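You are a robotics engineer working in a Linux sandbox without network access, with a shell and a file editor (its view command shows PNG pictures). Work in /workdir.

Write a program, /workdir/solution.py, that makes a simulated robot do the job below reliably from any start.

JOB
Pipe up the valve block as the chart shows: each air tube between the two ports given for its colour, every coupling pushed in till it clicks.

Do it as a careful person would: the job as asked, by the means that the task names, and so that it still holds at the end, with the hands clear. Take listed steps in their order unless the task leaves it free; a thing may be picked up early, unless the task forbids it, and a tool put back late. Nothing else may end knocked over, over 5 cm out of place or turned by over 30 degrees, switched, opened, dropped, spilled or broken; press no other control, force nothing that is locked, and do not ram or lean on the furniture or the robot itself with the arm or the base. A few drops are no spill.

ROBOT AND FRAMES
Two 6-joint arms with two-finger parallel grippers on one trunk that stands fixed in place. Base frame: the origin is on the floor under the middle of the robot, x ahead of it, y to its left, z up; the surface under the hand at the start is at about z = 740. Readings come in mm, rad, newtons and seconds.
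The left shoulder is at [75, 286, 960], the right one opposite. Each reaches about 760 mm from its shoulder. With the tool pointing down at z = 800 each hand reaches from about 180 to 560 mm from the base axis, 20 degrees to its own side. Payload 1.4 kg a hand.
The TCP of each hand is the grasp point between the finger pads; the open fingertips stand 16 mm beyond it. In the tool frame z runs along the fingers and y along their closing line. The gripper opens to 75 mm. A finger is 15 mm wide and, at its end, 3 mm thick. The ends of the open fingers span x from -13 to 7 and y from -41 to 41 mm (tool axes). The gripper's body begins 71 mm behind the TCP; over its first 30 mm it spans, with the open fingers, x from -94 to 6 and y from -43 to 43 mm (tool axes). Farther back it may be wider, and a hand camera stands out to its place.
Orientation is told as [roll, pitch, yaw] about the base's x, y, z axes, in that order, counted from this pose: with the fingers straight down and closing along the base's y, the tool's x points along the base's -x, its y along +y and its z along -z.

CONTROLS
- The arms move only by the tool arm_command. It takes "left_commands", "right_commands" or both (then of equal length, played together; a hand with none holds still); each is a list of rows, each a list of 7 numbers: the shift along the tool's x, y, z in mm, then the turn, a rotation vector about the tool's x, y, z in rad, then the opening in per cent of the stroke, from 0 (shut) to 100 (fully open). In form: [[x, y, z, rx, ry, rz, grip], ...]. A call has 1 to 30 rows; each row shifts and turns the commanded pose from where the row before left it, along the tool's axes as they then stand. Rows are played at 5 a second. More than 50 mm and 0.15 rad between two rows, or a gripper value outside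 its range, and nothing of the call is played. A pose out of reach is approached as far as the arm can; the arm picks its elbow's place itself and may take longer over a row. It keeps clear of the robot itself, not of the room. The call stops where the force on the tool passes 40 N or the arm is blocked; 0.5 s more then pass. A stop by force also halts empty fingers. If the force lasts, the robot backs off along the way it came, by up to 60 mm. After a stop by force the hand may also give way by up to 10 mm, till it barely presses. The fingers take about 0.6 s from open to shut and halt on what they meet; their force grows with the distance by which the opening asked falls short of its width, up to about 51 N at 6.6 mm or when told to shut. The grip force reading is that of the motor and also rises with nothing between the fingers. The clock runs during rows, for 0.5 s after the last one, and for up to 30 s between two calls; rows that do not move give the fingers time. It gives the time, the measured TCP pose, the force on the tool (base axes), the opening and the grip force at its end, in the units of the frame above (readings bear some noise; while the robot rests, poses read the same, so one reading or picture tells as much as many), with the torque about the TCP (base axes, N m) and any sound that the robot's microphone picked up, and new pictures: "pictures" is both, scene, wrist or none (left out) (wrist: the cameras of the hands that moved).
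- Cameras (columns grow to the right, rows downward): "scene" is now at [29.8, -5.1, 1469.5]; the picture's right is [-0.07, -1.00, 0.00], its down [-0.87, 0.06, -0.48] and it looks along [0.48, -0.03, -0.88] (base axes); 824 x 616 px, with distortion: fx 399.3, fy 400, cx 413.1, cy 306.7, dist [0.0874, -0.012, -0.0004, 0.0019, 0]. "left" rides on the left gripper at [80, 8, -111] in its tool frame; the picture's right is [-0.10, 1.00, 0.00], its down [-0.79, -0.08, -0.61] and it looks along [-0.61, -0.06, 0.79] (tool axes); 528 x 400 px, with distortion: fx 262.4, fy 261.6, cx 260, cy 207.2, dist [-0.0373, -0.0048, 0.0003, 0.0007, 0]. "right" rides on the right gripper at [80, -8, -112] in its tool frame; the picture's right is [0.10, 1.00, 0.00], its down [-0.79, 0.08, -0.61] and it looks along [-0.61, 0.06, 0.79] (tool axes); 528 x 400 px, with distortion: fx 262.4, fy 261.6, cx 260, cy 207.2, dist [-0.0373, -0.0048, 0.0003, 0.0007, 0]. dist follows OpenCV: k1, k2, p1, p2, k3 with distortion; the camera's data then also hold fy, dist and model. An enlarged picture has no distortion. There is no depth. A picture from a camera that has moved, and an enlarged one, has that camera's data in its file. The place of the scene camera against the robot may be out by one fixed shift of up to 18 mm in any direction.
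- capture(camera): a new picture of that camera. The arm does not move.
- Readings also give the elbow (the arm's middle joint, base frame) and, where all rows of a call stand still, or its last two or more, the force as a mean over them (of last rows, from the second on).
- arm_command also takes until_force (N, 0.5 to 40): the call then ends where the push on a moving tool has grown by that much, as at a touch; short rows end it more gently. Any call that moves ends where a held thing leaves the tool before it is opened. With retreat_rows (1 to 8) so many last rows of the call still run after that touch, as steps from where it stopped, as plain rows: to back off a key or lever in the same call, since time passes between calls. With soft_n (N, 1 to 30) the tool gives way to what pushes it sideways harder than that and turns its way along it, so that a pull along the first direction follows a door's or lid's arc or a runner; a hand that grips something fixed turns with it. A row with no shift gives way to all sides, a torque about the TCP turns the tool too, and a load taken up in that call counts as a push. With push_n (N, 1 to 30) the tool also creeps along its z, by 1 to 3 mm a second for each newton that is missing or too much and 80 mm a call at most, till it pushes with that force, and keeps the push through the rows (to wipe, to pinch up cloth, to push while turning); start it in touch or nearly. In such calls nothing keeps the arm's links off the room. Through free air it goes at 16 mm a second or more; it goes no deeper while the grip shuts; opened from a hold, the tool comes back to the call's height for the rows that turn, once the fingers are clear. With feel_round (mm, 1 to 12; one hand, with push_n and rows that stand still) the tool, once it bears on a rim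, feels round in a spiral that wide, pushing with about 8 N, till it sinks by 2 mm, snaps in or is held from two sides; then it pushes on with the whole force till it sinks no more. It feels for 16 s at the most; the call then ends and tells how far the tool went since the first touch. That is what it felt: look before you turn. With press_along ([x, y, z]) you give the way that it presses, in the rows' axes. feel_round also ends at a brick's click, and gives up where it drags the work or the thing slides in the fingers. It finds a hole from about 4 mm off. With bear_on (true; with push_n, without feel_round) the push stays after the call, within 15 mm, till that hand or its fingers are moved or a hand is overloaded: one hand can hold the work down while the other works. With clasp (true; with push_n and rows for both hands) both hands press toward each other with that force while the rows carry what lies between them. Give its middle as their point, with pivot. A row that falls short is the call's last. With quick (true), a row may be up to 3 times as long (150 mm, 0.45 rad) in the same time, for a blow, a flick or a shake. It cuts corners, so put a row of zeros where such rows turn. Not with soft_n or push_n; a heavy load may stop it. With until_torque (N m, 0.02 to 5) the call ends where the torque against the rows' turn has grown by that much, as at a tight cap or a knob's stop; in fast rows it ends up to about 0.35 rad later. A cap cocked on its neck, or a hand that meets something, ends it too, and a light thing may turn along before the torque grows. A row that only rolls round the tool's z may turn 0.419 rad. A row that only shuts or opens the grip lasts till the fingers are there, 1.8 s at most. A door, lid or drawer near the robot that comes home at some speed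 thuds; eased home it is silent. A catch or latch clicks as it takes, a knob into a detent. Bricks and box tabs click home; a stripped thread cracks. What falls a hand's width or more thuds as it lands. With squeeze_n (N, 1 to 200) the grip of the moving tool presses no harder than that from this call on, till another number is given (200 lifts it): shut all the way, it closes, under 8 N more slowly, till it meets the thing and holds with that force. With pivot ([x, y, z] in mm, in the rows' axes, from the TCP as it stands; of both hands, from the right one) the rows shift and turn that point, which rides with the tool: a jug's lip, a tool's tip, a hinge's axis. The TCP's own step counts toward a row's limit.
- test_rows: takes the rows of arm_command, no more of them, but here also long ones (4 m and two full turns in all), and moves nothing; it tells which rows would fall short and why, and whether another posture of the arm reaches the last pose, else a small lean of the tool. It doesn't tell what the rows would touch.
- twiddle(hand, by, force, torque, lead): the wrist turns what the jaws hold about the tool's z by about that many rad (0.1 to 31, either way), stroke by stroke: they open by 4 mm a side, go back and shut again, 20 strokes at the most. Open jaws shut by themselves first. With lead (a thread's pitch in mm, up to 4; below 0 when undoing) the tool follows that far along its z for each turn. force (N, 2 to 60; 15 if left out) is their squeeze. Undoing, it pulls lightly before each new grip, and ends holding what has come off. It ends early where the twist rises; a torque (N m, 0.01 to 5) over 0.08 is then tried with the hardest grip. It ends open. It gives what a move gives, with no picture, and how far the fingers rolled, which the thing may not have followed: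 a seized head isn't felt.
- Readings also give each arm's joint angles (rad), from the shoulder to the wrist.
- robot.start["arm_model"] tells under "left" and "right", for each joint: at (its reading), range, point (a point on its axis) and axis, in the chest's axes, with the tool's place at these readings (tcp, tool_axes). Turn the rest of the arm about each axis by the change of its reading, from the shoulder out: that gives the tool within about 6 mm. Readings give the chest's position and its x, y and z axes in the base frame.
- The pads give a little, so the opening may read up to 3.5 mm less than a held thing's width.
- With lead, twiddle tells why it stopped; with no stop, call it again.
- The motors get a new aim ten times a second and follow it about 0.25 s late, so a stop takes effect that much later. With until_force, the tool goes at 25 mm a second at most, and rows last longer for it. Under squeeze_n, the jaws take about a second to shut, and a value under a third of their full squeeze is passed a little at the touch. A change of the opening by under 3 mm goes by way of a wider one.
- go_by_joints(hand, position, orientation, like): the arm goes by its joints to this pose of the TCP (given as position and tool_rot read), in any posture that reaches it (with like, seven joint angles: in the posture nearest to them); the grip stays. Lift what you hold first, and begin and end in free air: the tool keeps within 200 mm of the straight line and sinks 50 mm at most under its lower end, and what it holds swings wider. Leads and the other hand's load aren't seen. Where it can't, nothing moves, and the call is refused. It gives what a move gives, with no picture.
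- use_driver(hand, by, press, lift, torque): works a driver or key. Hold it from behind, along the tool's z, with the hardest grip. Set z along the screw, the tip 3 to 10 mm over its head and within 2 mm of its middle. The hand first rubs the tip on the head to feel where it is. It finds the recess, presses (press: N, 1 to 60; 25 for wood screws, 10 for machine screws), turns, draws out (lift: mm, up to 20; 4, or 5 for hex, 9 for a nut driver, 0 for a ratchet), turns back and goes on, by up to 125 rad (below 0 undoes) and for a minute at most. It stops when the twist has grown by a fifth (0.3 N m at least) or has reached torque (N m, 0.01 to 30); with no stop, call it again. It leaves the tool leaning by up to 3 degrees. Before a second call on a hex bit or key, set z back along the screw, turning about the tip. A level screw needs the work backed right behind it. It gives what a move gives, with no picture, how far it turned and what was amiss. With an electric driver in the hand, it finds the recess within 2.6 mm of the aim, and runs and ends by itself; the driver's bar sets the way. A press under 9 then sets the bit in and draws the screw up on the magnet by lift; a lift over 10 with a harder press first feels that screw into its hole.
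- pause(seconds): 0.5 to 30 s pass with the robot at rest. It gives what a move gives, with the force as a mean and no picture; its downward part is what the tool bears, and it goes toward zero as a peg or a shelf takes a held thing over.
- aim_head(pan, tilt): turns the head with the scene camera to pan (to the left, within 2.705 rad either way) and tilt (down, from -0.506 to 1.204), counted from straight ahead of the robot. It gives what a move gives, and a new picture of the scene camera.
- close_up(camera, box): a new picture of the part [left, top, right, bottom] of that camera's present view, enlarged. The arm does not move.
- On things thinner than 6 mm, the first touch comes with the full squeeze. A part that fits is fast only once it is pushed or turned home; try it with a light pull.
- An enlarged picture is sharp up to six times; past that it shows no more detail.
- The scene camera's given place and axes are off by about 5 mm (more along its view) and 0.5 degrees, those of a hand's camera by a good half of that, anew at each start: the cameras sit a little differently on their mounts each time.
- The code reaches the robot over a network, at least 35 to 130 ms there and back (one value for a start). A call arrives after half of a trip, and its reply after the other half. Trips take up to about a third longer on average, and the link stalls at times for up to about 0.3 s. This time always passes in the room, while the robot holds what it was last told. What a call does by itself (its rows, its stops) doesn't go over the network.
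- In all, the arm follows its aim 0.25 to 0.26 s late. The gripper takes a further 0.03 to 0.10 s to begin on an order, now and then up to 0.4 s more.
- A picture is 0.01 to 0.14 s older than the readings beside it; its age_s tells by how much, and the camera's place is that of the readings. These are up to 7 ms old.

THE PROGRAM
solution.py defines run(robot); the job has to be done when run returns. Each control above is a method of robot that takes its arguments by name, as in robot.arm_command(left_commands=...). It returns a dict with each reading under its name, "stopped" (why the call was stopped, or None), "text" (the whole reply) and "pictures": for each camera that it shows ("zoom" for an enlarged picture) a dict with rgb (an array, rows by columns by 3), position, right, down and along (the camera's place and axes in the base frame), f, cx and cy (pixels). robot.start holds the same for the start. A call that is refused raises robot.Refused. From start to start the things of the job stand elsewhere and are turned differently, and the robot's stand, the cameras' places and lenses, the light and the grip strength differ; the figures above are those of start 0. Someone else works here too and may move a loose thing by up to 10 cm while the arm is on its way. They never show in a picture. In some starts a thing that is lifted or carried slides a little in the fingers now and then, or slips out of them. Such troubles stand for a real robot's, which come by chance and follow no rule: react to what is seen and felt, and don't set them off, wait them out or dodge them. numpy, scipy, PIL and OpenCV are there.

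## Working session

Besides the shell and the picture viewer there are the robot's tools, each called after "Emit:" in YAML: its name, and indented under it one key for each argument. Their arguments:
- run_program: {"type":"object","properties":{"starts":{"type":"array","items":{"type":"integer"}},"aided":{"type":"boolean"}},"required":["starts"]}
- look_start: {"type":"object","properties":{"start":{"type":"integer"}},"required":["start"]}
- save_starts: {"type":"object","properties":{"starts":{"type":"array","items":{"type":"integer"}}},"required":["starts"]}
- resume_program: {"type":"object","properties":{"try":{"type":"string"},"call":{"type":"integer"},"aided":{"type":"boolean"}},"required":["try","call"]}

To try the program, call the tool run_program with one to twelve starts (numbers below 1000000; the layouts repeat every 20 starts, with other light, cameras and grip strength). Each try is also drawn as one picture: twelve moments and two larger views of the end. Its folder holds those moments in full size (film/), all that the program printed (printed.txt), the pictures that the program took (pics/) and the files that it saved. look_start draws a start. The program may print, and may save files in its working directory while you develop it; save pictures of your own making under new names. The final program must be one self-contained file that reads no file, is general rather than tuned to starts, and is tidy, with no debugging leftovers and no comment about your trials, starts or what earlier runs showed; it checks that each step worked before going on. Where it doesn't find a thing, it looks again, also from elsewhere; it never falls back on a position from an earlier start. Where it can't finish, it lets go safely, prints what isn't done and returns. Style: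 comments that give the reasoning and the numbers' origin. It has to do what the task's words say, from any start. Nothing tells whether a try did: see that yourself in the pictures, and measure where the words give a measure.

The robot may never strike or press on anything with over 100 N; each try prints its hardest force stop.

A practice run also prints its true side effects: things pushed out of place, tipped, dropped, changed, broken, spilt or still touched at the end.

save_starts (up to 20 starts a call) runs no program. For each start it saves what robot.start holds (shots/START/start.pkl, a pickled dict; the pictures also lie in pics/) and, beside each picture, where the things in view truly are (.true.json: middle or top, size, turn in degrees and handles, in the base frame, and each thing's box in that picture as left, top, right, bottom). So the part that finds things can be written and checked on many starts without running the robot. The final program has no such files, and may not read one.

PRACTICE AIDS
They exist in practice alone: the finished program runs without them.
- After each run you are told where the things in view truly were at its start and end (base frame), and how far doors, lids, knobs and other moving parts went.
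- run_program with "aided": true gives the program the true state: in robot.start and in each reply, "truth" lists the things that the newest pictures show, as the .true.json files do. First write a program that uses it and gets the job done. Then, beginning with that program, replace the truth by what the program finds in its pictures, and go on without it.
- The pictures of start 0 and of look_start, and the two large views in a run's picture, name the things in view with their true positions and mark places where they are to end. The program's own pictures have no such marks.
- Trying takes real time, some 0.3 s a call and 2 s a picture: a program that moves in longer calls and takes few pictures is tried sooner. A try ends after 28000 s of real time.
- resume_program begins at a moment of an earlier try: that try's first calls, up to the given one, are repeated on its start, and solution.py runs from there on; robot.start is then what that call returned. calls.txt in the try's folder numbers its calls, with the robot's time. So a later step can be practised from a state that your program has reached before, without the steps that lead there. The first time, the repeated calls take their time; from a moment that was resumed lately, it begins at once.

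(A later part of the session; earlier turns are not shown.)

```bash
cd /workdir; cat src/2_vision.py
```

```text
# ---------------------------------------------------------------- pictures

def camera_pose(picture):
    axes = np.column_stack([picture["right"], picture["down"], picture["along"]])
    return Pose(np.array(picture["position"], float), turn(rotvec(axes)))


def ramp(values, zero, one):
    return np.clip((values - zero) / (one - zero), 0, 1)


class View:
    """A close-up (these have no distortion) with its camera's pose in the world."""

    def __init__(self, picture, origin, axes):
        self.origin, self.axes = origin, axes
        self.focal = picture["f"]
        self.centre = np.array([picture["cx"], picture["cy"]])
        # The light, pale part of any picture is table, block or chart.  Dividing by it
        # takes out exposure and colour cast.
        rgb = cv2.GaussianBlur(picture["rgb"].astype(np.float32), (0, 0), 0.8)
        sample = rgb[::4, ::4].reshape(-1, 3)
        pale = sample.min(axis=1)
        self.rgb = rgb / np.maximum(np.median(sample[pale >= np.percentile(pale, 60)], axis=0), 1)
        self.hue, self.saturation, self.value = cv2.split(cv2.cvtColor(self.rgb, cv2.COLOR_RGB2HSV))

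    def project(self, points):
        seen = (points - self.origin) @ self.axes
        return seen[..., :2] / np.maximum(seen[..., 2:], 1) * self.focal + self.centre

    def rays(self, pixels):
        flat = (pixels - self.centre) / self.focal
        return unit(np.concatenate([flat, np.ones_like(flat[..., :1])], axis=-1) @ self.axes.T)

    def scale(self, point):
        """Pixels to the mm at a point."""
        return self.focal / np.linalg.norm(point - self.origin)

    def cover(self, solids):
        """A map that is 1 where convex solids, given by their corners, are seen."""
        mask = np.zeros(self.value.shape, np.float32)
        for solid in solids:
            pixels = np.round(self.project(solid)).astype(np.int32)
            cv2.fillConvexPoly(mask, cv2.convexHull(pixels), 1)
        return mask

    def likeness(self, colour):
        """How much each pixel looks like a tube of this colour, from 0 to 1."""
        coloured = ramp(self.saturation * self.value, 0.05, 0.12)  # black parts stay under 0.05
        if HUES[colour] is None:
            return ramp(self.value, 0.5, 0.33) * (1 - coloured)
        # Red, orange, yellow, brass and wood are neighbours; green and blue stand alone.
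        width, paleness = (12, 0.3) if HUES[colour] < 60 else (35, 0.12)
        off = np.abs((self.hue - HUES[colour] + 180) % 360 - 180)
        return (coloured * ramp(off, width, 0.65 * width)
                * ramp(self.saturation, paleness, paleness + 0.2))

    def tint(self, colour):
        """How much of a tube's colour each pixel holds; this mixes evenly across an edge."""
        if HUES[colour] is None:
            return -self.value
        return self.rgb @ np.cos((HUES[colour] - np.array([0, 120, 240])) * DEG).astype(np.float32)

    def brass(self):
        """How much redder than blue each pixel is: about 0 on steel, 0.25 on brass."""
        return (self.rgb[..., 0] - self.rgb[..., 2]) / (self.rgb.sum(axis=2) + 0.3)


def sample(image, pixels, outside=0.0):
    pixels = pixels.astype(np.float32)
    return cv2.remap(image, pixels[..., 0], pixels[..., 1], cv2.INTER_LINEAR, borderValue=outside)


class Camera:
    """One of the cameras, with its lens."""

    def __init__(self, robot, name):
        picture = robot.start["pictures"].get(name) or robot.capture(camera=name)["pictures"][name]
        self.robot, self.name, self.first_picture = robot, name, picture
        self.size = np.array(picture["rgb"].shape[1::-1])
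        self.lens = np.array([[picture["f"], 0, picture["cx"]],
                              [0, picture.get("fy", picture["f"]), picture["cy"]], [0, 0, 1]])
        self.distortion = np.array(picture.get("dist", np.zeros(5)), float)

    def look(self, pose, points, margin):
        """A close-up, from the camera's pose, of points with a margin (mm) round them."""
        seen = to_local(pose, np.atleast_2d(points))
        # Beyond the picture's corners the lens model folds back on itself.
        flat = np.clip(seen / np.maximum(seen[:, 2:], 1), -1.5, 1.5)
        pixels = cv2.projectPoints(flat, np.zeros(3), np.zeros(3), self.lens,
                                   self.distortion)[0][:, 0]
        extent = np.ptp(pixels, axis=0) + 2 * margin * self.lens[0, 0] / seen[:, 2].mean()
        half = self.size * np.clip((extent / self.size).max(), 1 / 6, 0.95) / 2
        middle = np.clip((pixels.min(axis=0) + pixels.max(axis=0)) / 2, half, self.size - half)
        box = [int(round(edge)) for edge in (*(middle - half), *(middle + half))]
        picture = self.robot.close_up(camera=self.name, box=box)["pictures"]["zoom"]
        return View(picture, *pose)


# ---------------------------------------------------------------- rows of twelve

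def blobs(mask, smallest, largest):
    """The middles of the compact patches whose width in pixels lies within the limits."""
    _, _, stats, middles = cv2.connectedComponentsWithStats(mask.astype(np.uint8))
    width, height = stats[1:, cv2.CC_STAT_WIDTH], stats[1:, cv2.CC_STAT_HEIGHT]
    return middles[1:][(width >= smallest) & (width <= largest) & (height <= 1.7 * width)
                       & (height >= 0.3 * width)]


def match_row(pixels, leftward, least):
    """Pick out of stray marks the row that is spaced like the ports: {port index: pixel}.

    The uneven spacing tells which mark is which port even where some are hidden.
    """
    lines = set()
    for a, b in combinations(range(len(pixels)), 2):
        span = pixels[b] - pixels[a]
        off = np.abs((pixels - pixels[a]) @ unit(np.array([-span[1], span[0]])))
        on_line = np.flatnonzero(off < 1 + 0.006 * np.linalg.norm(span))
        if len(on_line) >= least:
            lines.add(tuple(on_line))
    triples = PORT_LEFT[list(combinations(range(12), 3))]
    best, best_score = {}, 0
    for line in sorted(lines, key=len, reverse=True)[:12]:
        marks = pixels[list(line)]
        marks = marks[np.argsort(-marks @ leftward)]
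        along = (marks - marks[0]) @ unit(marks[-1] - marks[0])
        middle = len(marks) // 2
        for anchors in ((0, middle, -1), (1, middle - 1, -2), (2, middle, -1), (0, middle - 1, -3)):
            # Three marks fix the perspective along the row: along = (a y + b) / (c y + 1).
            at = np.broadcast_to(along[list(anchors)], triples.shape)
            system = np.stack([triples, np.ones_like(triples), -at * triples], axis=-1)
            a, b, c = (np.linalg.pinv(system) @ at[..., None]).transpose(1, 0, 2)
            expected = (a * PORT_LEFT + b) / np.maximum(c * PORT_LEFT + 1, 0.1)
            miss = np.abs(expected[..., None] - along) / np.abs(a[..., None])
            scores = np.clip(1 - (miss.min(axis=2) / 3) ** 2, 0, 1).sum(axis=1)
            pick = scores.argmax()
            if scores[pick] > best_score:
                best_score = scores[pick]
                best = {i: marks[m.argmin()] for i, m in enumerate(miss[pick]) if m.min() < 3}
    return best if len(best) >= least else {}


def find_port_row(view, near, leftward, least):
    scale = view.scale(near)
    brass = cv2.GaussianBlur(view.brass(), (0, 0), scale)
    # The polished front mirrors coloured things; only what is as small as a port counts.
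    brass = cv2.morphologyEx(brass, cv2.MORPH_TOPHAT, np.ones((1, int(24 * scale))))
    leftward = unit(view.project(near + leftward) - view.project(near))
    rows = [match_row(blobs(brass > bar, 9 * scale, 21 * scale), leftward, least)
            for bar in (0.06, 0.04, 0.025)]
    return max(rows, key=len)


def place_row(view, row, near, scale):
    """The middle and the heading of a level row; its known length gives the distance."""
    indices, pixels = list(row), np.array(list(row.values()))

    def misses(x):
        marks = x[:3] + np.outer(scale * PORT_LEFT[indices], level(x[3] + np.pi / 2))
        return (view.project(marks) - pixels).ravel()

    x = least_squares(misses, [*near, 0], loss="soft_l1", f_scale=0.5, x_scale=[1, 1, 1, 0.005]).x
    return x[:3], x[3]


def find_chart_row(view, near):
    """The chart's dots: black, and thicker than any of its lines and most strokes of type."""
    scale = view.scale(near)
    depth = cv2.distanceTransform((view.value < 0.55).astype(np.uint8), cv2.DIST_L2, 5)
    leftward = np.array([-1.0, 0.0])
    for radius in (4.5, 4.0, 5.0, 3.5):
        core = cv2.dilate((depth > radius * scale).astype(np.uint8), np.ones((5, 5)))
        row = match_row(blobs(core, 5, 5 + 10 * scale), leftward, 12)
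        if row:
            return row
    return {}


def read_chart(view, row):
    """{colour: its two ports}, from the line that hangs from each dot; empty if unclear.

    The chart draws the ports in the order in which they stand on the block.
    """
    maps = {colour: view.likeness(colour) for colour in HUES}
    right = (row[11] - row[0]) / np.ptp(PORT_LEFT)
    down = np.array([-right[1], right[0]])
    patch = np.array([[x * right + y * down for x in range(-9, 10)] for y in range(15, 27)])
    wanted = {}
    for index in range(12):
        # A line crosses every row of the patch; the thin frame round the dots only one or two.
        widths = {colour: np.median(sample(image, row[index] + patch).sum(axis=1))
                  for colour, image in maps.items()}
        colour = max(widths, key=widths.get)
        if widths[colour] > 1.5:
            wanted.setdefault(colour, []).append(index)
    complete = len(wanted) == len(HUES) and all(len(ports) == 2 for ports in wanted.values())
    return wanted if complete else {}


# ---------------------------------------------------------------- fitting outlines

def fit_outline(view, place, outline, sigma, start, scale, reach):
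    """Move a model till its outline lies on the picture's edges.

    place(x, points) puts model points into the view's frame; x has the prior 0 +- sigma.
    outline(x) gives the model points to use, their normals in the picture and a function
    that rates edges along these.  The search narrows from reach (mm) to a pixel or two.
    Returns x and, for each point, whether it ended on an edge.
    """
    x, sigma = np.array(start, float), np.array(sigma, float)
    finest = max(1.2, 0.22 * scale)
    for width in (*np.geomspace(max(reach * scale, finest), finest, 6), finest, finest):
        points, normals, rate = outline(x)
        if len(points) < 8:
            return x, np.zeros(1, bool)
        pixels = view.project(place(x, points))
        steps = np.arange(-np.ceil(2 * width) - 4, np.ceil(2 * width) + 4.1, 0.5)
        strength = rate(pixels[:, None] + steps[:, None] * normals[:, None])
        peaks = (strength >= np.roll(strength, 1, 1)) & (strength >= np.roll(strength, -1, 1))
        best = (peaks * strength * np.exp(-0.5 * (steps / width) ** 2)).argmax(axis=1)
        offsets = steps[best]
        trust = np.minimum(strength[np.arange(len(best)), best], 1) * (np.abs(offsets) < 2 * width)
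        slopes = np.column_stack([
            ((view.project(place(x + 0.01 * nudge, points)) - pixels) * normals).sum(axis=1) * 100
            for nudge in np.diag(sigma)])
        change = np.zeros(len(x))
        for _ in range(4):
            # Neighbouring points err together, so each counts as less exact than it looks.
            weights = trust / (1 + ((offsets - slopes @ change) / (0.6 * width)) ** 2) / width ** 2
            change = np.linalg.solve((slopes.T * weights) @ slopes + np.eye(len(x)),
                                     (slopes.T * weights) @ offsets - x / sigma)
        x += change * sigma
    return x, (trust > 0.4) & (np.abs(offsets - slopes @ change) < 1.2 * finest)


def rise(profiles, pixels):
    """The change of profiles (two samples to the pixel) over so many pixels either way."""
    return np.roll(profiles, -2 * pixels, axis=1) - np.roll(profiles, 2 * pixels, axis=1)


def normals_of(tangents, outward):
    normals = unit(np.column_stack([-tangents[:, 1], tangents[:, 0]]) + 1e-9)
    return normals * np.where((normals * outward).sum(axis=1) < 0, -1, 1)[:, None]


def fit_coupling(view, colour, guess, up, sigma, hidden=None, starts=((0,) * 5,)):
    """Refine a coupling's axis; returns it and the share of its edges that is seen.

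    sigma: how far it may be from the guess, as (ahead, left, up, pitch, yaw).
    """
    frame = frame_along(guess.ahead, up)
    shell = rings(SLEEVE + BODY)
    tint = view.tint(colour)
    eye = (view.origin - guess.point) @ frame
    angles = np.arctan2(eye[1], eye[2]) + np.linspace(-1.0, 1.0, 16)
    # Two edges cross it: the seam of sleeve and body, and the rim of the cone at its rear.
    # That rim shows only from low behind, where the body's top glints and the cone is dark.
    arcs = [np.column_stack([np.full(16, ahead), radius * np.sin(angles), radius * np.cos(angles)])
            for ahead, radius in ((BODY[0], BODY[3]) if unit(eye)[0] < -0.9 else (BODY[0],))]

    def place(x, points):
        return guess.point + (x[:3] + points @ turn([0, x[3], x[4]]).T) @ frame.T

    def outline(x):
        pixels = view.project(place(x, shell))
        hull = cv2.convexHull(pixels.astype(np.float32), returnPoints=False)[:, 0]
        hull = np.append(hull, hull[0])
        sides = np.diff(pixels[hull], axis=0)
        run = np.append(0, np.cumsum(np.linalg.norm(sides, axis=1)))
        even = (np.arange(90) + 0.5) / 90 * run[-1]
        points = np.column_stack([np.interp(even, run, shell[hull, k]) for k in range(3)])
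        normals = normals_of(sides[np.searchsorted(run, even) - 1],
                             view.project(place(x, points)) - pixels.mean(axis=0))
        kinds = np.where(points[:, 0] > BODY[0][0], "steel", "body")
        for arc, kind in zip(arcs, ("seam", "rim")):
            pixels = view.project(place(x, arc))
            forward = view.project(place(x, arc + [1, 0, 0])) - pixels
            points, kinds = np.vstack([points, arc]), np.append(kinds, [kind] * len(arc))
            normals = np.vstack([normals, normals_of(np.gradient(pixels, axis=0), forward)])
        seen = points[:, 0] > BODY[3][0] - 0.5  # the cone is hollow, and the tube hides its end
        if hidden is not None:
            # The underside of the body's rear end is nearer to the camera than the fingers.
            seen &= ((sample(hidden, view.project(place(x, points))[None], 1.0)[0] == 0)
                     | ((points[:, 0] < -4) & (points[:, 2] < -1)))
        kinds = kinds[seen, None]

        def rate(profiles):
            value = sample(view.value, profiles)
            brighter = rise(value, 1) / (value + 0.2)
            paler = -rise(sample(tint, profiles), 1) / (value + 0.2)
            edge = np.select([kinds == "steel", kinds == "rim", kinds == "seam"],
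                             [np.abs(brighter) - paler.clip(0) * (HUES[colour] is not None),
                              brighter, paler + 0.3 * np.abs(brighter)], paler + 0.3 * brighter)
            return np.sqrt(edge.clip(0) / 0.15) * (np.roll(value, -5, axis=1) > 0)

        return points[seen], normals[seen], rate

    def merit(fit):
        x, on_edge = fit
        # Seen end-on the outline is a mere circle, which fits the body's rear all too well.
        end_on = unit(x[:3] - eye) @ turn([0, x[3], x[4]])[:, 0] > np.cos(9 * DEG)
        return on_edge.mean() - 0.02 * np.sum((x / sigma) ** 2) - 0.5 * end_on

    fits = [fit_outline(view, place, outline, sigma, start, view.scale(guess.point), 1.5)
            for start in starts]
    x, on_edge = max(fits, key=merit)
    point, ahead = place(x, np.array([[0.0, 0, 0], [1, 0, 0]]))
    return Axis(point, ahead - point, guess.roll), on_edge.mean()


def hexagon_edges():
    """Points on both edges of a port's brass ring, and the ways out of the brass there."""
    points, outward = [], []
    for flat, way in zip(HEXAGON_FLATS, (-1, 1)):
        for angle in np.arange(6) * np.pi / 3:
            normal = np.array([0, np.cos(angle), np.sin(angle)])
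            for along in np.linspace(-0.45, 0.45, 6):
                points.append(flat * (normal + along * np.cross([1, 0, 0], normal)))
                outward.append(way * normal)
    return np.array(points), np.array(outward)


def fit_ports(view, guesses, frame, hidden):
    """Refine where ports are that stand within 10 mm of the guesses, all shifted alike.

    Returns, for each, its middle and the share of its edges that is seen.
    """
    edges, outward = hexagon_edges()
    brass = view.brass()

    # First the common shift, by brass inside the edges and none outside.
    shifts = np.mgrid[0:1, -10:10.1:0.5, -10:10.1:0.5].reshape(3, -1).T
    votes = np.zeros(len(shifts))
    for guess in guesses:
        inner, outer = (view.project(guess + (shifts[:, None] + edges + way * outward) @ frame.T)
                        for way in (-0.9, 0.9))
        seen = sample(hidden, inner, 1.0) + sample(hidden, outer, 1.0) == 0
        votes += (np.clip(sample(brass, inner) - sample(brass, outer), -0.1, 0.1) * seen).sum(1)

    def fit(guess):
        def place(x, points):
            return guess + (x + points) @ frame.T

        def rate(profiles):
            return np.sqrt(np.maximum(-rise(sample(brass, profiles), 1), 0) / 0.08)

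        def outline(x):
            pixels = view.project(place(x, edges))
            normals = normals_of(view.project(place(x, edges + np.cross([1, 0, 0], outward)))
                                 - pixels, view.project(place(x, edges + outward)) - pixels)
            seen = sample(hidden, pixels[None], 1.0)[0] == 0
            return edges[seen], normals[seen], rate

        x, on_edge = fit_outline(view, place, outline, (6, 3, 3), np.zeros(3),
                                 view.scale(guess), 1.0)
        return place(x, np.zeros(3)), on_edge.sum() / len(edges)

    return [fit(guess + frame @ shifts[votes.argmax()]) for guess in guesses]


# ---------------------------------------------------------------- couplings on the table

def table_grid(low, high, height):
    """World points, 1 mm apart; rows run along x, columns along y."""
    x, y = np.meshgrid(np.arange(low[0], high[0]), np.arange(low[1], high[1]), indexing="ij")
    return np.stack([x, y, np.full(x.shape, height)], axis=-1).astype(float)


def coupling_pattern(heading, sight):
    """A matched filter for a lying coupling, as a camera looking along sight maps it."""
    def shadow(profile):
        points = rings(profile, 12) @ frame_along(level(heading)).T
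        flat = points[:, :2] - np.outer(points[:, 2], sight[:2] / sight[2])
        mask = np.zeros((81, 81), np.uint8)
        corners = np.round((flat[:, ::-1] + 40) * 16).astype(np.int32)
        return cv2.fillConvexPoly(mask, cv2.convexHull(corners), 1, shift=4)

    body = shadow([(ahead, radius - 1) for ahead, radius in BODY])
    tube = shadow(((-14, 1), (-27, 1))) & ~body
    beside = shadow(((19, 12), (-24, 12))) & ~shadow([(ahead, radius + 1) for ahead, radius in BODY])
    beside &= ~shadow(((-14, 3), (-30, 5)))
    return (0.8 * body / body.sum() + 0.2 * tube / max(tube.sum(), 1)
            - 1.0 * beside / beside.sum()).astype(np.float32)


def best_apart(found):
    """Of (score, axis) pairs, best first, those that are not a better one seen again."""
    kept = []
    for score, axis in sorted(found, key=lambda pair: -pair[0]):
        if all(np.linalg.norm(axis.point - other.point) > 12 for _, other in kept):
            kept.append((score, axis))
    return kept


def spot_couplings(view, colour, low, high, headings, hidden, count):
    """The likeliest places of lying couplings within a rectangle of the table, best first."""
    grid = table_grid(np.asarray(low) - 30, np.asarray(high) + 30, LYING_Z)
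    plan = sample(view.likeness(colour) * (1 - hidden), view.project(grid))
    # Only where the colour is wider than a tube is the filter worth trying.
    width = cv2.blur(plan, (11, 11))[30:-30, 30:-30]
    padded = cv2.copyMakeBorder(plan, 25, 25, 25, 25, cv2.BORDER_CONSTANT)
    width *= cv2.blur(plan, (61, 61))[30:-30, 30:-30] < 0.7
    found = []
    while width.max() > 0.55 and len(found) < 60:
        row, column = np.unravel_index(width.argmax(), width.shape)
        width[max(row - 14, 0):row + 15, max(column - 14, 0):column + 15] = 0
        middle = grid[row + 30, column + 30]
        patch = padded[row:row + 111, column:column + 111]
        scores = np.array([cv2.matchTemplate(patch, coupling_pattern(heading, middle - view.origin),
                                             cv2.TM_CCORR) for heading in headings])
        best, dx, dy = np.unravel_index(scores.argmax(), scores.shape)
        found.append((scores.max(), Axis(middle + [dx - 15, dy - 15, 0], level(headings[best]))))
    return [spot for spot in best_apart(found) if spot[0] > 0.3][:count]


def tube_points(view, colour, low, high, hidden):
    """Where a colour lies within a rectangle of the table, as points 2 mm apart."""
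    grid = table_grid(low, high, TABLE_Z + TUBE_RADIUS)[::2, ::2]
    return grid[sample(view.likeness(colour) * (1 - hidden), view.project(grid)) > 0.4]


def lengths_along(points, end):
    """How far along the tube each of its points is from an end; infinite for strays."""
    tree = cKDTree(np.vstack([end, points]))
    # Steps of 20 mm bridge a coupling lying across, but not the two legs of the tube's bend.
    steps = tree.sparse_distance_matrix(tree, 20, output_type="coo_matrix")
    return dijkstra(steps, indices=0)[1:]


def tube_axis(points, lengths, index):
    """The tube's middle line at one of its points, pointing to where the lengths count from."""
    distances = np.linalg.norm(points - points[index], axis=1)
    stretch = points[distances < 16] - points[distances < 16].mean(axis=0)
    along = np.linalg.svd(stretch)[2][0]
    way = -1 if stretch @ along @ lengths[distances < 16] > 0 else 1
    return Axis(points[distances < 7].mean(axis=0), level(heading_of(way * along)))


def tube_shift(seen, known, window):
    """The shift, within a window (mm), that lays known points of a tube on those now seen.

    Returns it with the share of the seen points that it explains.
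    """
    steps = np.linspace(-window, window, 31)
    shifts = np.array(list(product(steps, steps, [0])))
    misses = cKDTree(known).query(seen - shifts[:, None], distance_upper_bound=6)[0].clip(0, 6)
    # A straight stretch fits anywhere along itself; then the least shift is the likeliest.
    best = (misses.mean(axis=1) + 0.01 * np.linalg.norm(shifts, axis=1)).argmin()
    return shifts[best], (misses[best] < 3).mean()
```

```bash
cd /workdir; cat src/3_arm.py
```

```text
# ---------------------------------------------------------------- arms

TOOL_DOWN = np.diag([-1.0, 1.0, -1.0])
STROKE = 75.0
FULL_SQUEEZE = 200
FINGERTIP = np.array([6.0, 1.7, 16.0])  # its corner in the tool frame; y counts from the pad
# A finger is a wedge whose front edge stands 47 degrees off the tool's z.  At this lean
# that edge clears the block's top edge with the coupling home, and the camera the table.
LEAN = 40 * DEG
HAND_AHEAD, _, HAND_UP = turn([0, -LEAN, 0]) @ TOOL_DOWN
# The fingertips reach this far past a coupling's axis, which leaves them 2 mm over the table.
GRIP_DEPTH = 5.0
GRIP = Axis(FINGERTIP * [1, 0, 1] + GRIP_DEPTH * HAND_UP, HAND_AHEAD)
# With the fingers upright a coupling can be taken whichever way it points, to turn it round.
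UPRIGHT_GRIPS = [Axis(np.array([0, 0, FINGERTIP[2] - GRIP_DEPTH]), np.array([way, 0, 0.0]))
                 for way in (-1, 1)]
# A tube is pinched with the fingers upright and their tips on the table.
PINCH = Axis(np.array([0, 0, FINGERTIP[2] - TUBE_RADIUS]), np.array([-1.0, 0, 0]))
JOINTS = [0, 1, 3, 4, 5, 6]  # the third of the seven readings stands for no joint
# N mm for each rad that a joint falls short of its aim, from how the arm yields to a push.
JOINT_STIFFNESS = np.array([80, 80, 80, 10, 10, 10]) * 1e3


def finger_solids(gap, margin=0.0):
    """The corners of the convex pieces of both fingers, in the tool frame."""
    # Sections as (z, front edge's x, thickness); the rear edge is straight at x = 7.
    sections = ((16 + margin, -6, 3.4), (-8, -31, 11), (-50, -76, 27), (-71, -98, 27))
    return [np.array([(x, side * y, z) for z, front, thickness in pair
                      for x in (front - margin, 7 + margin)
                      for y in (gap / 2 - margin, gap / 2 + thickness + margin)])
            for side in (-1, 1) for pair in zip(sections, sections[1:])]


def hand_points(gap):
    """Points that fill the fingers, gripper, camera and wrist, in the tool frame."""
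    boxes = (((-94, 6), (-50, 50), (-71, -120)), ((10, 98), (-26, 26), (-94, -130)),
             ((-80, -8), (-38, 38), (-120, -270)))
    solids = finger_solids(gap) + [np.array([(x, y, z) for z in zs for x in xs for y in ys])
                                   for xs, ys, zs in boxes]
    blend = np.linspace([1, 0], [0, 1], 7)
    return np.vstack([np.einsum("ai,bj,ck,ijkd->abcd", blend, blend, blend,
                                solid.reshape(2, 2, 2, 3)).reshape(-1, 3) for solid in solids])


class Chain:
    """An arm's kinematics as its readings have them."""

    def __init__(self, start, side):
        model = {key: np.array(value) for key, value in start["arm_model"][side].items()}
        chest = Pose(np.array(start["chest position"]), np.array(start["chest axes"]).T)
        self.at = model["at"][JOINTS]
        self.points = to_world(chest, model["point"][JOINTS])
        self.axes = unit(model["axis"][JOINTS] @ chest.axes.T)
        self.tool = Pose(to_world(chest, model["tcp"]),
                         turn(rotvec(chest.axes @ model["tool_axes"].T)))
        self.lowest, self.highest = model["range"][JOINTS].T + [[0.04], [-0.04]]
        # The elbow is straight at 0.24.  Near there the force, which is reckoned from the
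        # motors, reads so high that it stops the arm in free air.
        self.lowest[2] = 0.58

    def forward(self, joints):
        """The tool's pose, and how it shifts and turns with each joint."""
        rotation, shift = np.eye(3), np.zeros(3)
        axes, points = [], []
        for axis, point, angle in zip(self.axes, self.points, joints - self.at):
            axes.append(rotation @ axis)
            points.append(rotation @ point + shift)
            rotation = rotation @ turn(axis * angle)
            shift = points[-1] - rotation @ point
        pose = Pose(rotation @ self.tool.position + shift, rotation @ self.tool.axes)
        return pose, np.hstack([np.cross(axes, pose.position - points), axes]).T

    def solve(self, pose, joints=None):
        """The joint angles for a pose, elbow up and whatever their limits, or None."""
        if joints is None:
            wrist = to_world(pose, (-44, 0, -166))
            bearing = heading_of(wrist - self.points[0])
            heading = heading_of(pose.axes @ HAND_AHEAD)
            roll = (bearing - heading + np.pi) % (2 * np.pi) - np.pi
            way = self.axes[0, 2]  # the two arms count their turns in opposite ways
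            joints = np.array([way * bearing, 0.5, 1.5, 0.6, np.pi / 2, way * roll])
        for _ in range(20):
            reached, slopes = self.forward(joints)
            miss = np.append(pose.position - reached.position, rotvec(pose.axes @ reached.axes.T))
            step = np.linalg.lstsq(slopes, miss, rcond=None)[0]
            joints = joints + step / max(1, np.abs(step).max() / 0.4)
            if np.abs(step).max() < 1e-3:
                return joints
        return None


class Misreading:
    """Learns how the hand truly lies against its reading (a Kalman filter).

    The error is taken to be made of the joints' zero points, a shift of the world, a shift
    of the tool, and a rest (play and sag) that holds only near where it was last seen.
    """

    REST = np.array([2.5] * 3 + [0.8 * DEG] * 3)

    def __init__(self, chain):
        self.chain = chain
        zero_points = np.array([1.5, 2.5, 2, 4, 2.5, 3.5]) * DEG  # the wrist is misread most
        root = np.diag(np.concatenate([zero_points, [8] * 3, [5] * 3, self.REST]))
        # The fingertips are out by far less than such angles make of the arm's length, so in
        # the middle of the reach the world's shift must be making up for them.
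        middle = Pose(chain.points[0] * [1, 1, 0] + [400, 0, TABLE_Z + 60], TOOL_DOWN)
        root[6:9, :6] = -chain.forward(chain.solve(middle))[1][:3] * zero_points
        self.state, self.covariance = np.zeros(18), root @ root.T
        self.last_joints = np.zeros(6)

    @property
    def zero_points(self):
        return self.state[:6]

    def true_pose(self, joints):
        world, tool, shift, twist = self.state[6:].reshape(4, 3)
        pose = self.chain.forward(joints + self.zero_points)[0]
        return Pose(to_world(pose, tool) + world + shift, turn(twist) @ pose.axes)

    def readings_at(self, pose):
        """The joint readings at which the hand truly has a pose, or None."""
        world, tool, shift, twist = self.state[6:].reshape(4, 3)
        axes = turn(-twist) @ pose.axes
        joints = self.chain.solve(Pose(pose.position - axes @ tool - world - shift, axes))
        return None if joints is None else joints - self.zero_points

    def learn(self, joints, sightings):
        """sightings: (point in the tool frame, the same in the world, covariance)."""
        keep = np.exp(-np.linalg.norm(joints - self.last_joints) / 0.8)
        fade = np.append(np.ones(12), np.full(6, keep))
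        covariance = self.covariance * np.outer(fade, fade)
        covariance[12:, 12:] += np.diag((1.02 - keep ** 2) * self.REST ** 2)
        prior, prior_weight = self.state * fade, np.linalg.inv(covariance)
        for _ in range(4):  # the turns are too large for one linear step
            pose = self.true_pose(joints)
            shifts = np.vstack([np.hstack([np.eye(3), pose.axes]), np.zeros((3, 6))])
            slopes = self.chain.forward(joints + self.zero_points)[1]
            effects = np.hstack([slopes, shifts, np.eye(6)])
            weight, pull = prior_weight.copy(), prior_weight @ (prior - self.state)
            for seen, known, noise in sightings:
                moves = effects[:3] + np.cross(effects[3:].T, pose.axes @ seen).T
                weight += moves.T @ np.linalg.solve(noise, moves)
                pull += moves.T @ np.linalg.solve(noise, known - to_world(pose, seen))
            self.state = self.state + np.linalg.solve(weight, pull)
        self.covariance, self.last_joints = np.linalg.inv(weight), joints


class Arm:
    """An arm with its hand and camera.  Its goals tell where the held coupling is to be."""

    def __init__(self, robot, side):
        self.robot, self.side = robot, side
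        self.outward = 1 if side == "left" else -1
        self.chain = Chain(robot.start, side)
        self.shoulder = self.chain.points[0]
        self.misreading = Misreading(self.chain)
        self.take_readings(robot.start)
        self.aim = self.read  # the commanded pose, from which rows count
        self.lag = np.zeros(6)  # how far friction and weight keep the joints from their aim
        self.opening, self.squeeze = STROKE, FULL_SQUEEZE
        self.clicks = 0  # how many have been heard
        self.held = GRIP  # in the tool frame
        self.camera = Camera(robot, side)
        eye = camera_pose(self.camera.first_picture)
        self.mount = Pose(to_local(self.read, eye.position), self.read.axes.T @ eye.axes)

    def take_readings(self, reply):
        rotation = Rotation.from_euler("xyz", reply[f"{self.side}_tool_rot"]).as_matrix()
        self.read = Pose(np.array(reply[f"{self.side}_position"]), rotation @ TOOL_DOWN)
        # The pose is read more finely than the angles, so these are worked back from it.
        rough = np.array(reply[f"{self.side}_joint angles"])[JOINTS]
        fine = self.chain.solve(self.read, rough)
        self.joints = rough if fine is None else fine
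        self.gap = reply[f"{self.side}_finger_gap"]

    @property
    def holding(self):
        return self.opening == 0 and self.gap > 0.7  # empty, they shut to within 0.4 mm

    @property
    def pose(self):
        return self.misreading.true_pose(self.joints)

    @property
    def place(self):
        """The goal at which the hand now stands."""
        pose = self.pose
        return axis_of(to_world(pose, self.held.point),
                       pose.axes @ frame_along(self.held.ahead, HAND_UP))

    def pose_for(self, goal):
        axes = frame_of(goal) @ frame_along(self.held.ahead, HAND_UP).T
        return Pose(goal.point - axes @ self.held.point, axes)

    def joints_for(self, goal, spare=0.0):
        """The readings at which the hand is truly at a goal; None if it is out of reach."""
        joints = self.misreading.readings_at(self.pose_for(goal))
        if joints is None:
            return None
        # The controller keeps the readings within their range, the stops the true angles.
        angles = np.array([joints, joints + self.misreading.zero_points])
        room = np.minimum(angles - self.chain.lowest, self.chain.highest - angles)
        # Near full stretch the elbow turns much for a little reach.
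        return joints if (room >= spare * np.array([1, 1, 2, 1, 1, 1])).all() else None

    def reaches(self, *goals):
        """Whether goals are in reach with enough to spare for corrections."""
        return all(self.joints_for(goal, 0.08) is not None for goal in goals)

    def tilted(self, goal, angle):
        """A goal with the wrist swung toward the shoulder, which gains reach and height."""
        hinge = unit(np.cross(goal.point - self.shoulder, UP))
        return axis_of(goal.point, turn(angle * hinge) @ frame_of(goal))

    def within_reach(self, goal):
        """A goal in free air, tilted and if need be drawn toward the shoulder to be reached."""
        easy = self.shoulder + [330, 0, 0]
        for share, angle in product(np.arange(0, 1.01, 0.1), (0, 14, -14, 28, -28, 42)):
            point = goal.point + share * (easy - goal.point) * [1, 1, 0]
            other = self.tilted(goal._replace(point=point), angle * DEG)
            if self.reaches(other):
                return other
        raise Setback(f"out of the {self.side} arm's reach")

    def play(self, postures):
        """Aim at one posture in each row."""
        rows = []
        for joints in postures:
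            pose = self.chain.forward(joints)[0]
            shift, twist = pose.position - self.aim.position, rotvec(self.aim.axes.T @ pose.axes)
            parts = 1 + int(max(np.linalg.norm(shift) / 49, np.linalg.norm(twist) / 0.147))
            for part in range(parts):
                step = shift @ self.aim.axes @ turn(twist * part / parts)
                rows.append(np.append(step, twist) / parts)
            self.aim = pose
        self.send(rows)

    def send(self, steps):
        rows = [[*step.tolist(), 100 * self.opening / STROKE] for step in steps]
        for first in range(0, len(rows), 30):
            reply = self.robot.arm_command(squeeze_n=self.squeeze,
                                           **{f"{self.side}_commands": rows[first:first + 30]})
            self.take_readings(reply)
            self.clicks += any(word in str(reply.get("heard")) for word in ("snap", "click"))
            if reply["stopped"]:
                self.aim = self.read  # a stop takes the command back to where the hand is
                raise Setback(f"the {self.side} arm stopped: {reply['stopped']}")

    def posture(self, goal):
        joints = self.joints_for(goal)
        if joints is None:
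            raise Setback(f"out of the {self.side} arm's reach")
        return joints

    def aimed_posture(self):
        joints = self.chain.solve(self.aim, self.joints)
        return self.joints if joints is None else joints

    def move(self, *goals, speed=150.0):
        self.sweep([self.posture(goal) + self.lag for goal in goals], speed)

    def sweep(self, postures, speed):
        """Go through postures, easing in and out; speed is the mean, in mm/s."""
        postures = np.array([self.aimed_posture(), *postures])
        # A turn counts by how far it swings the camera, 140 mm from the fingers.
        legs = [np.linalg.norm(self.chain.forward((a + b) / 2)[1] @ (b - a) * np.repeat([1, 140], 3))
                for a, b in zip(postures, postures[1:])]
        run = np.append(0, np.cumsum(legs))
        count = 1 + int(run[-1] / speed * 5)
        eased = run[-1] * (1 - np.cos(np.pi * np.arange(1, count + 1) / count)) / 2
        self.play(np.column_stack([np.interp(eased, run, angles) for angles in postures.T]))

    def settle(self, goal, tolerance, ahead=0.0, speed=60.0):
        """Go to a goal and make up for friction till a point so far ahead is on it."""
        self.move(goal, speed=speed)
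        joints, lag = self.posture(goal), self.lag
        for gain in np.linspace(0.75, 0.5, 14):
            miss = shifted(goal, ahead).point - shifted(self.place, ahead).point
            miss = np.linalg.norm(miss @ frame_along(goal.ahead) * [0.5, 1, 1])
            if miss < tolerance:
                return
            # The limit keeps the push light should the hand be lying on something.
            self.lag = np.clip(self.lag + gain * (joints - self.joints), lag - 0.06, lag + 0.06)
            self.play([joints + self.lag])
        if miss > tolerance + 4:
            self.lag = lag
            raise Setback(f"something is in the {self.side} hand's way")

    def creep(self, goals):
        """Go on by short steps, making up for friction after each, till something is met.

        A joint that has to reverse sticks at first, which throws the fingers 5 mm off.  As
        long as the hand keeps advancing, corrections only speed a joint up or slow it down.
        """
        for count, goal in enumerate(goals):
            joints = self.posture(goal)
            self.play([joints + self.lag])
            if count > 2 and (goal.point - self.place.point) @ goal.ahead > 2.5:
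                return
            self.lag = self.lag + 0.5 * (joints - self.joints)

    def set_opening(self, opening, squeeze=FULL_SQUEEZE, rows=3):
        self.opening, self.squeeze = opening, squeeze
        self.send(np.zeros((rows, 6)))

    def touch_down(self, goal):
        """Sink past a goal till the fingertips rest on the table; tells how high that seems.

        The force reading is too coarse for this; what tells is that the hand stays behind
        its aim.  The 5 to 10 mm by which it then does so press with under 5 N.
        """
        self.move(shifted(goal, up=15), speed=60)
        in_free_air = self.read.position[2] - self.aim.position[2]
        for up in range(10, -40, -5):
            self.move(shifted(goal, up=up), speed=25)
            if self.read.position[2] - self.aim.position[2] > in_free_air + 5:
                return to_world(self.pose, np.vstack(finger_solids(self.gap)))[:, 2].min()
        raise Setback(f"the {self.side} hand does not meet the table")

    def bear_down(self, depth):
        aim = Pose(self.aim.position - depth * UP, self.aim.axes)
        self.aim, step = aim, -depth * UP @ aim.axes
        self.send([np.append(step, np.zeros(3))])

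    def press(self, goal, forces):
        """Push along a goal's axis with one force in each row.

        The wrist is much softer than the arm, so aiming straight past the port would cock
        the coupling.  Each joint is aimed past by just what its share of the push needs.
        """
        joints = self.posture(goal)
        lever = goal.point - self.pose_for(goal).position
        torques = np.append(goal.ahead, np.cross(lever, goal.ahead)) @ self.chain.forward(joints)[1]
        self.play([joints + self.lag + force * torques / JOINT_STIFFNESS for force in forces])

    def look(self, points, margin):
        """A close-up, and a map of what the fingers hide in it."""
        pose = self.pose
        eye = Pose(to_world(pose, self.mount.position), pose.axes @ self.mount.axes)
        view = self.camera.look(eye, points, margin)
        return view, view.cover(to_world(pose, solid) for solid in finger_solids(self.gap, 0.3))

    def learn(self, view, pairs, along=4.0, across=0.25):
        """Correct the hand's pose by points of a view: (where seen, where it is known to be)."""
        pose = self.pose
        sightings = [(to_local(pose, seen), known, spread(unit(seen - view.origin), along, across))
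                     for seen, known in pairs]
        self.misreading.learn(self.joints, sightings)

    def fingertips(self):
        half = self.gap / 2 + FINGERTIP[1]
        return np.array([(FINGERTIP[0], side * half, FINGERTIP[2]) for side in (-1, 1)])

    def locate_camera(self, views):
        """Find the camera's place on the hand by the fingertips; tells whether that worked.

        The views differ only in what is behind the fingers, which are dark in all of them.
        """
        view = views[-1]
        view.origin, view.axes = self.mount
        dark = np.max([each.value for each in views], axis=0) < 0.58
        dark = cv2.morphologyEx(dark.astype(np.uint8), cv2.MORPH_OPEN, np.ones((5, 5)))
        _, labels, stats, _ = cv2.connectedComponentsWithStats(dark)
        tips, found = self.fingertips(), []
        scale = view.scale(tips[0])
        pixels = np.argwhere(dark & (stats[labels, cv2.CC_STAT_AREA] > 40 * scale ** 2))[:, ::-1]
        for tip in tips:
            near = pixels[np.linalg.norm(pixels - view.project(tip), axis=1) < 12 * scale]
            if not len(near):
                return False
            out = near @ unit(view.project(tip * [1, 0, 1] + [1, 0, 0]) - view.project(tip * [1, 0, 1]))
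            found.append(near[out > out.max() - 0.25 * scale].mean(axis=0))
        fit = least_squares(lambda shift: (view.project(tips - shift) - found).ravel() / scale,
                            np.zeros(3))
        if np.abs(fit.fun).max() > 0.8 or np.linalg.norm(fit.x) > 11:
            return False
        self.mount = Pose(self.mount.position + fit.x, self.mount.axes)
        return True
```

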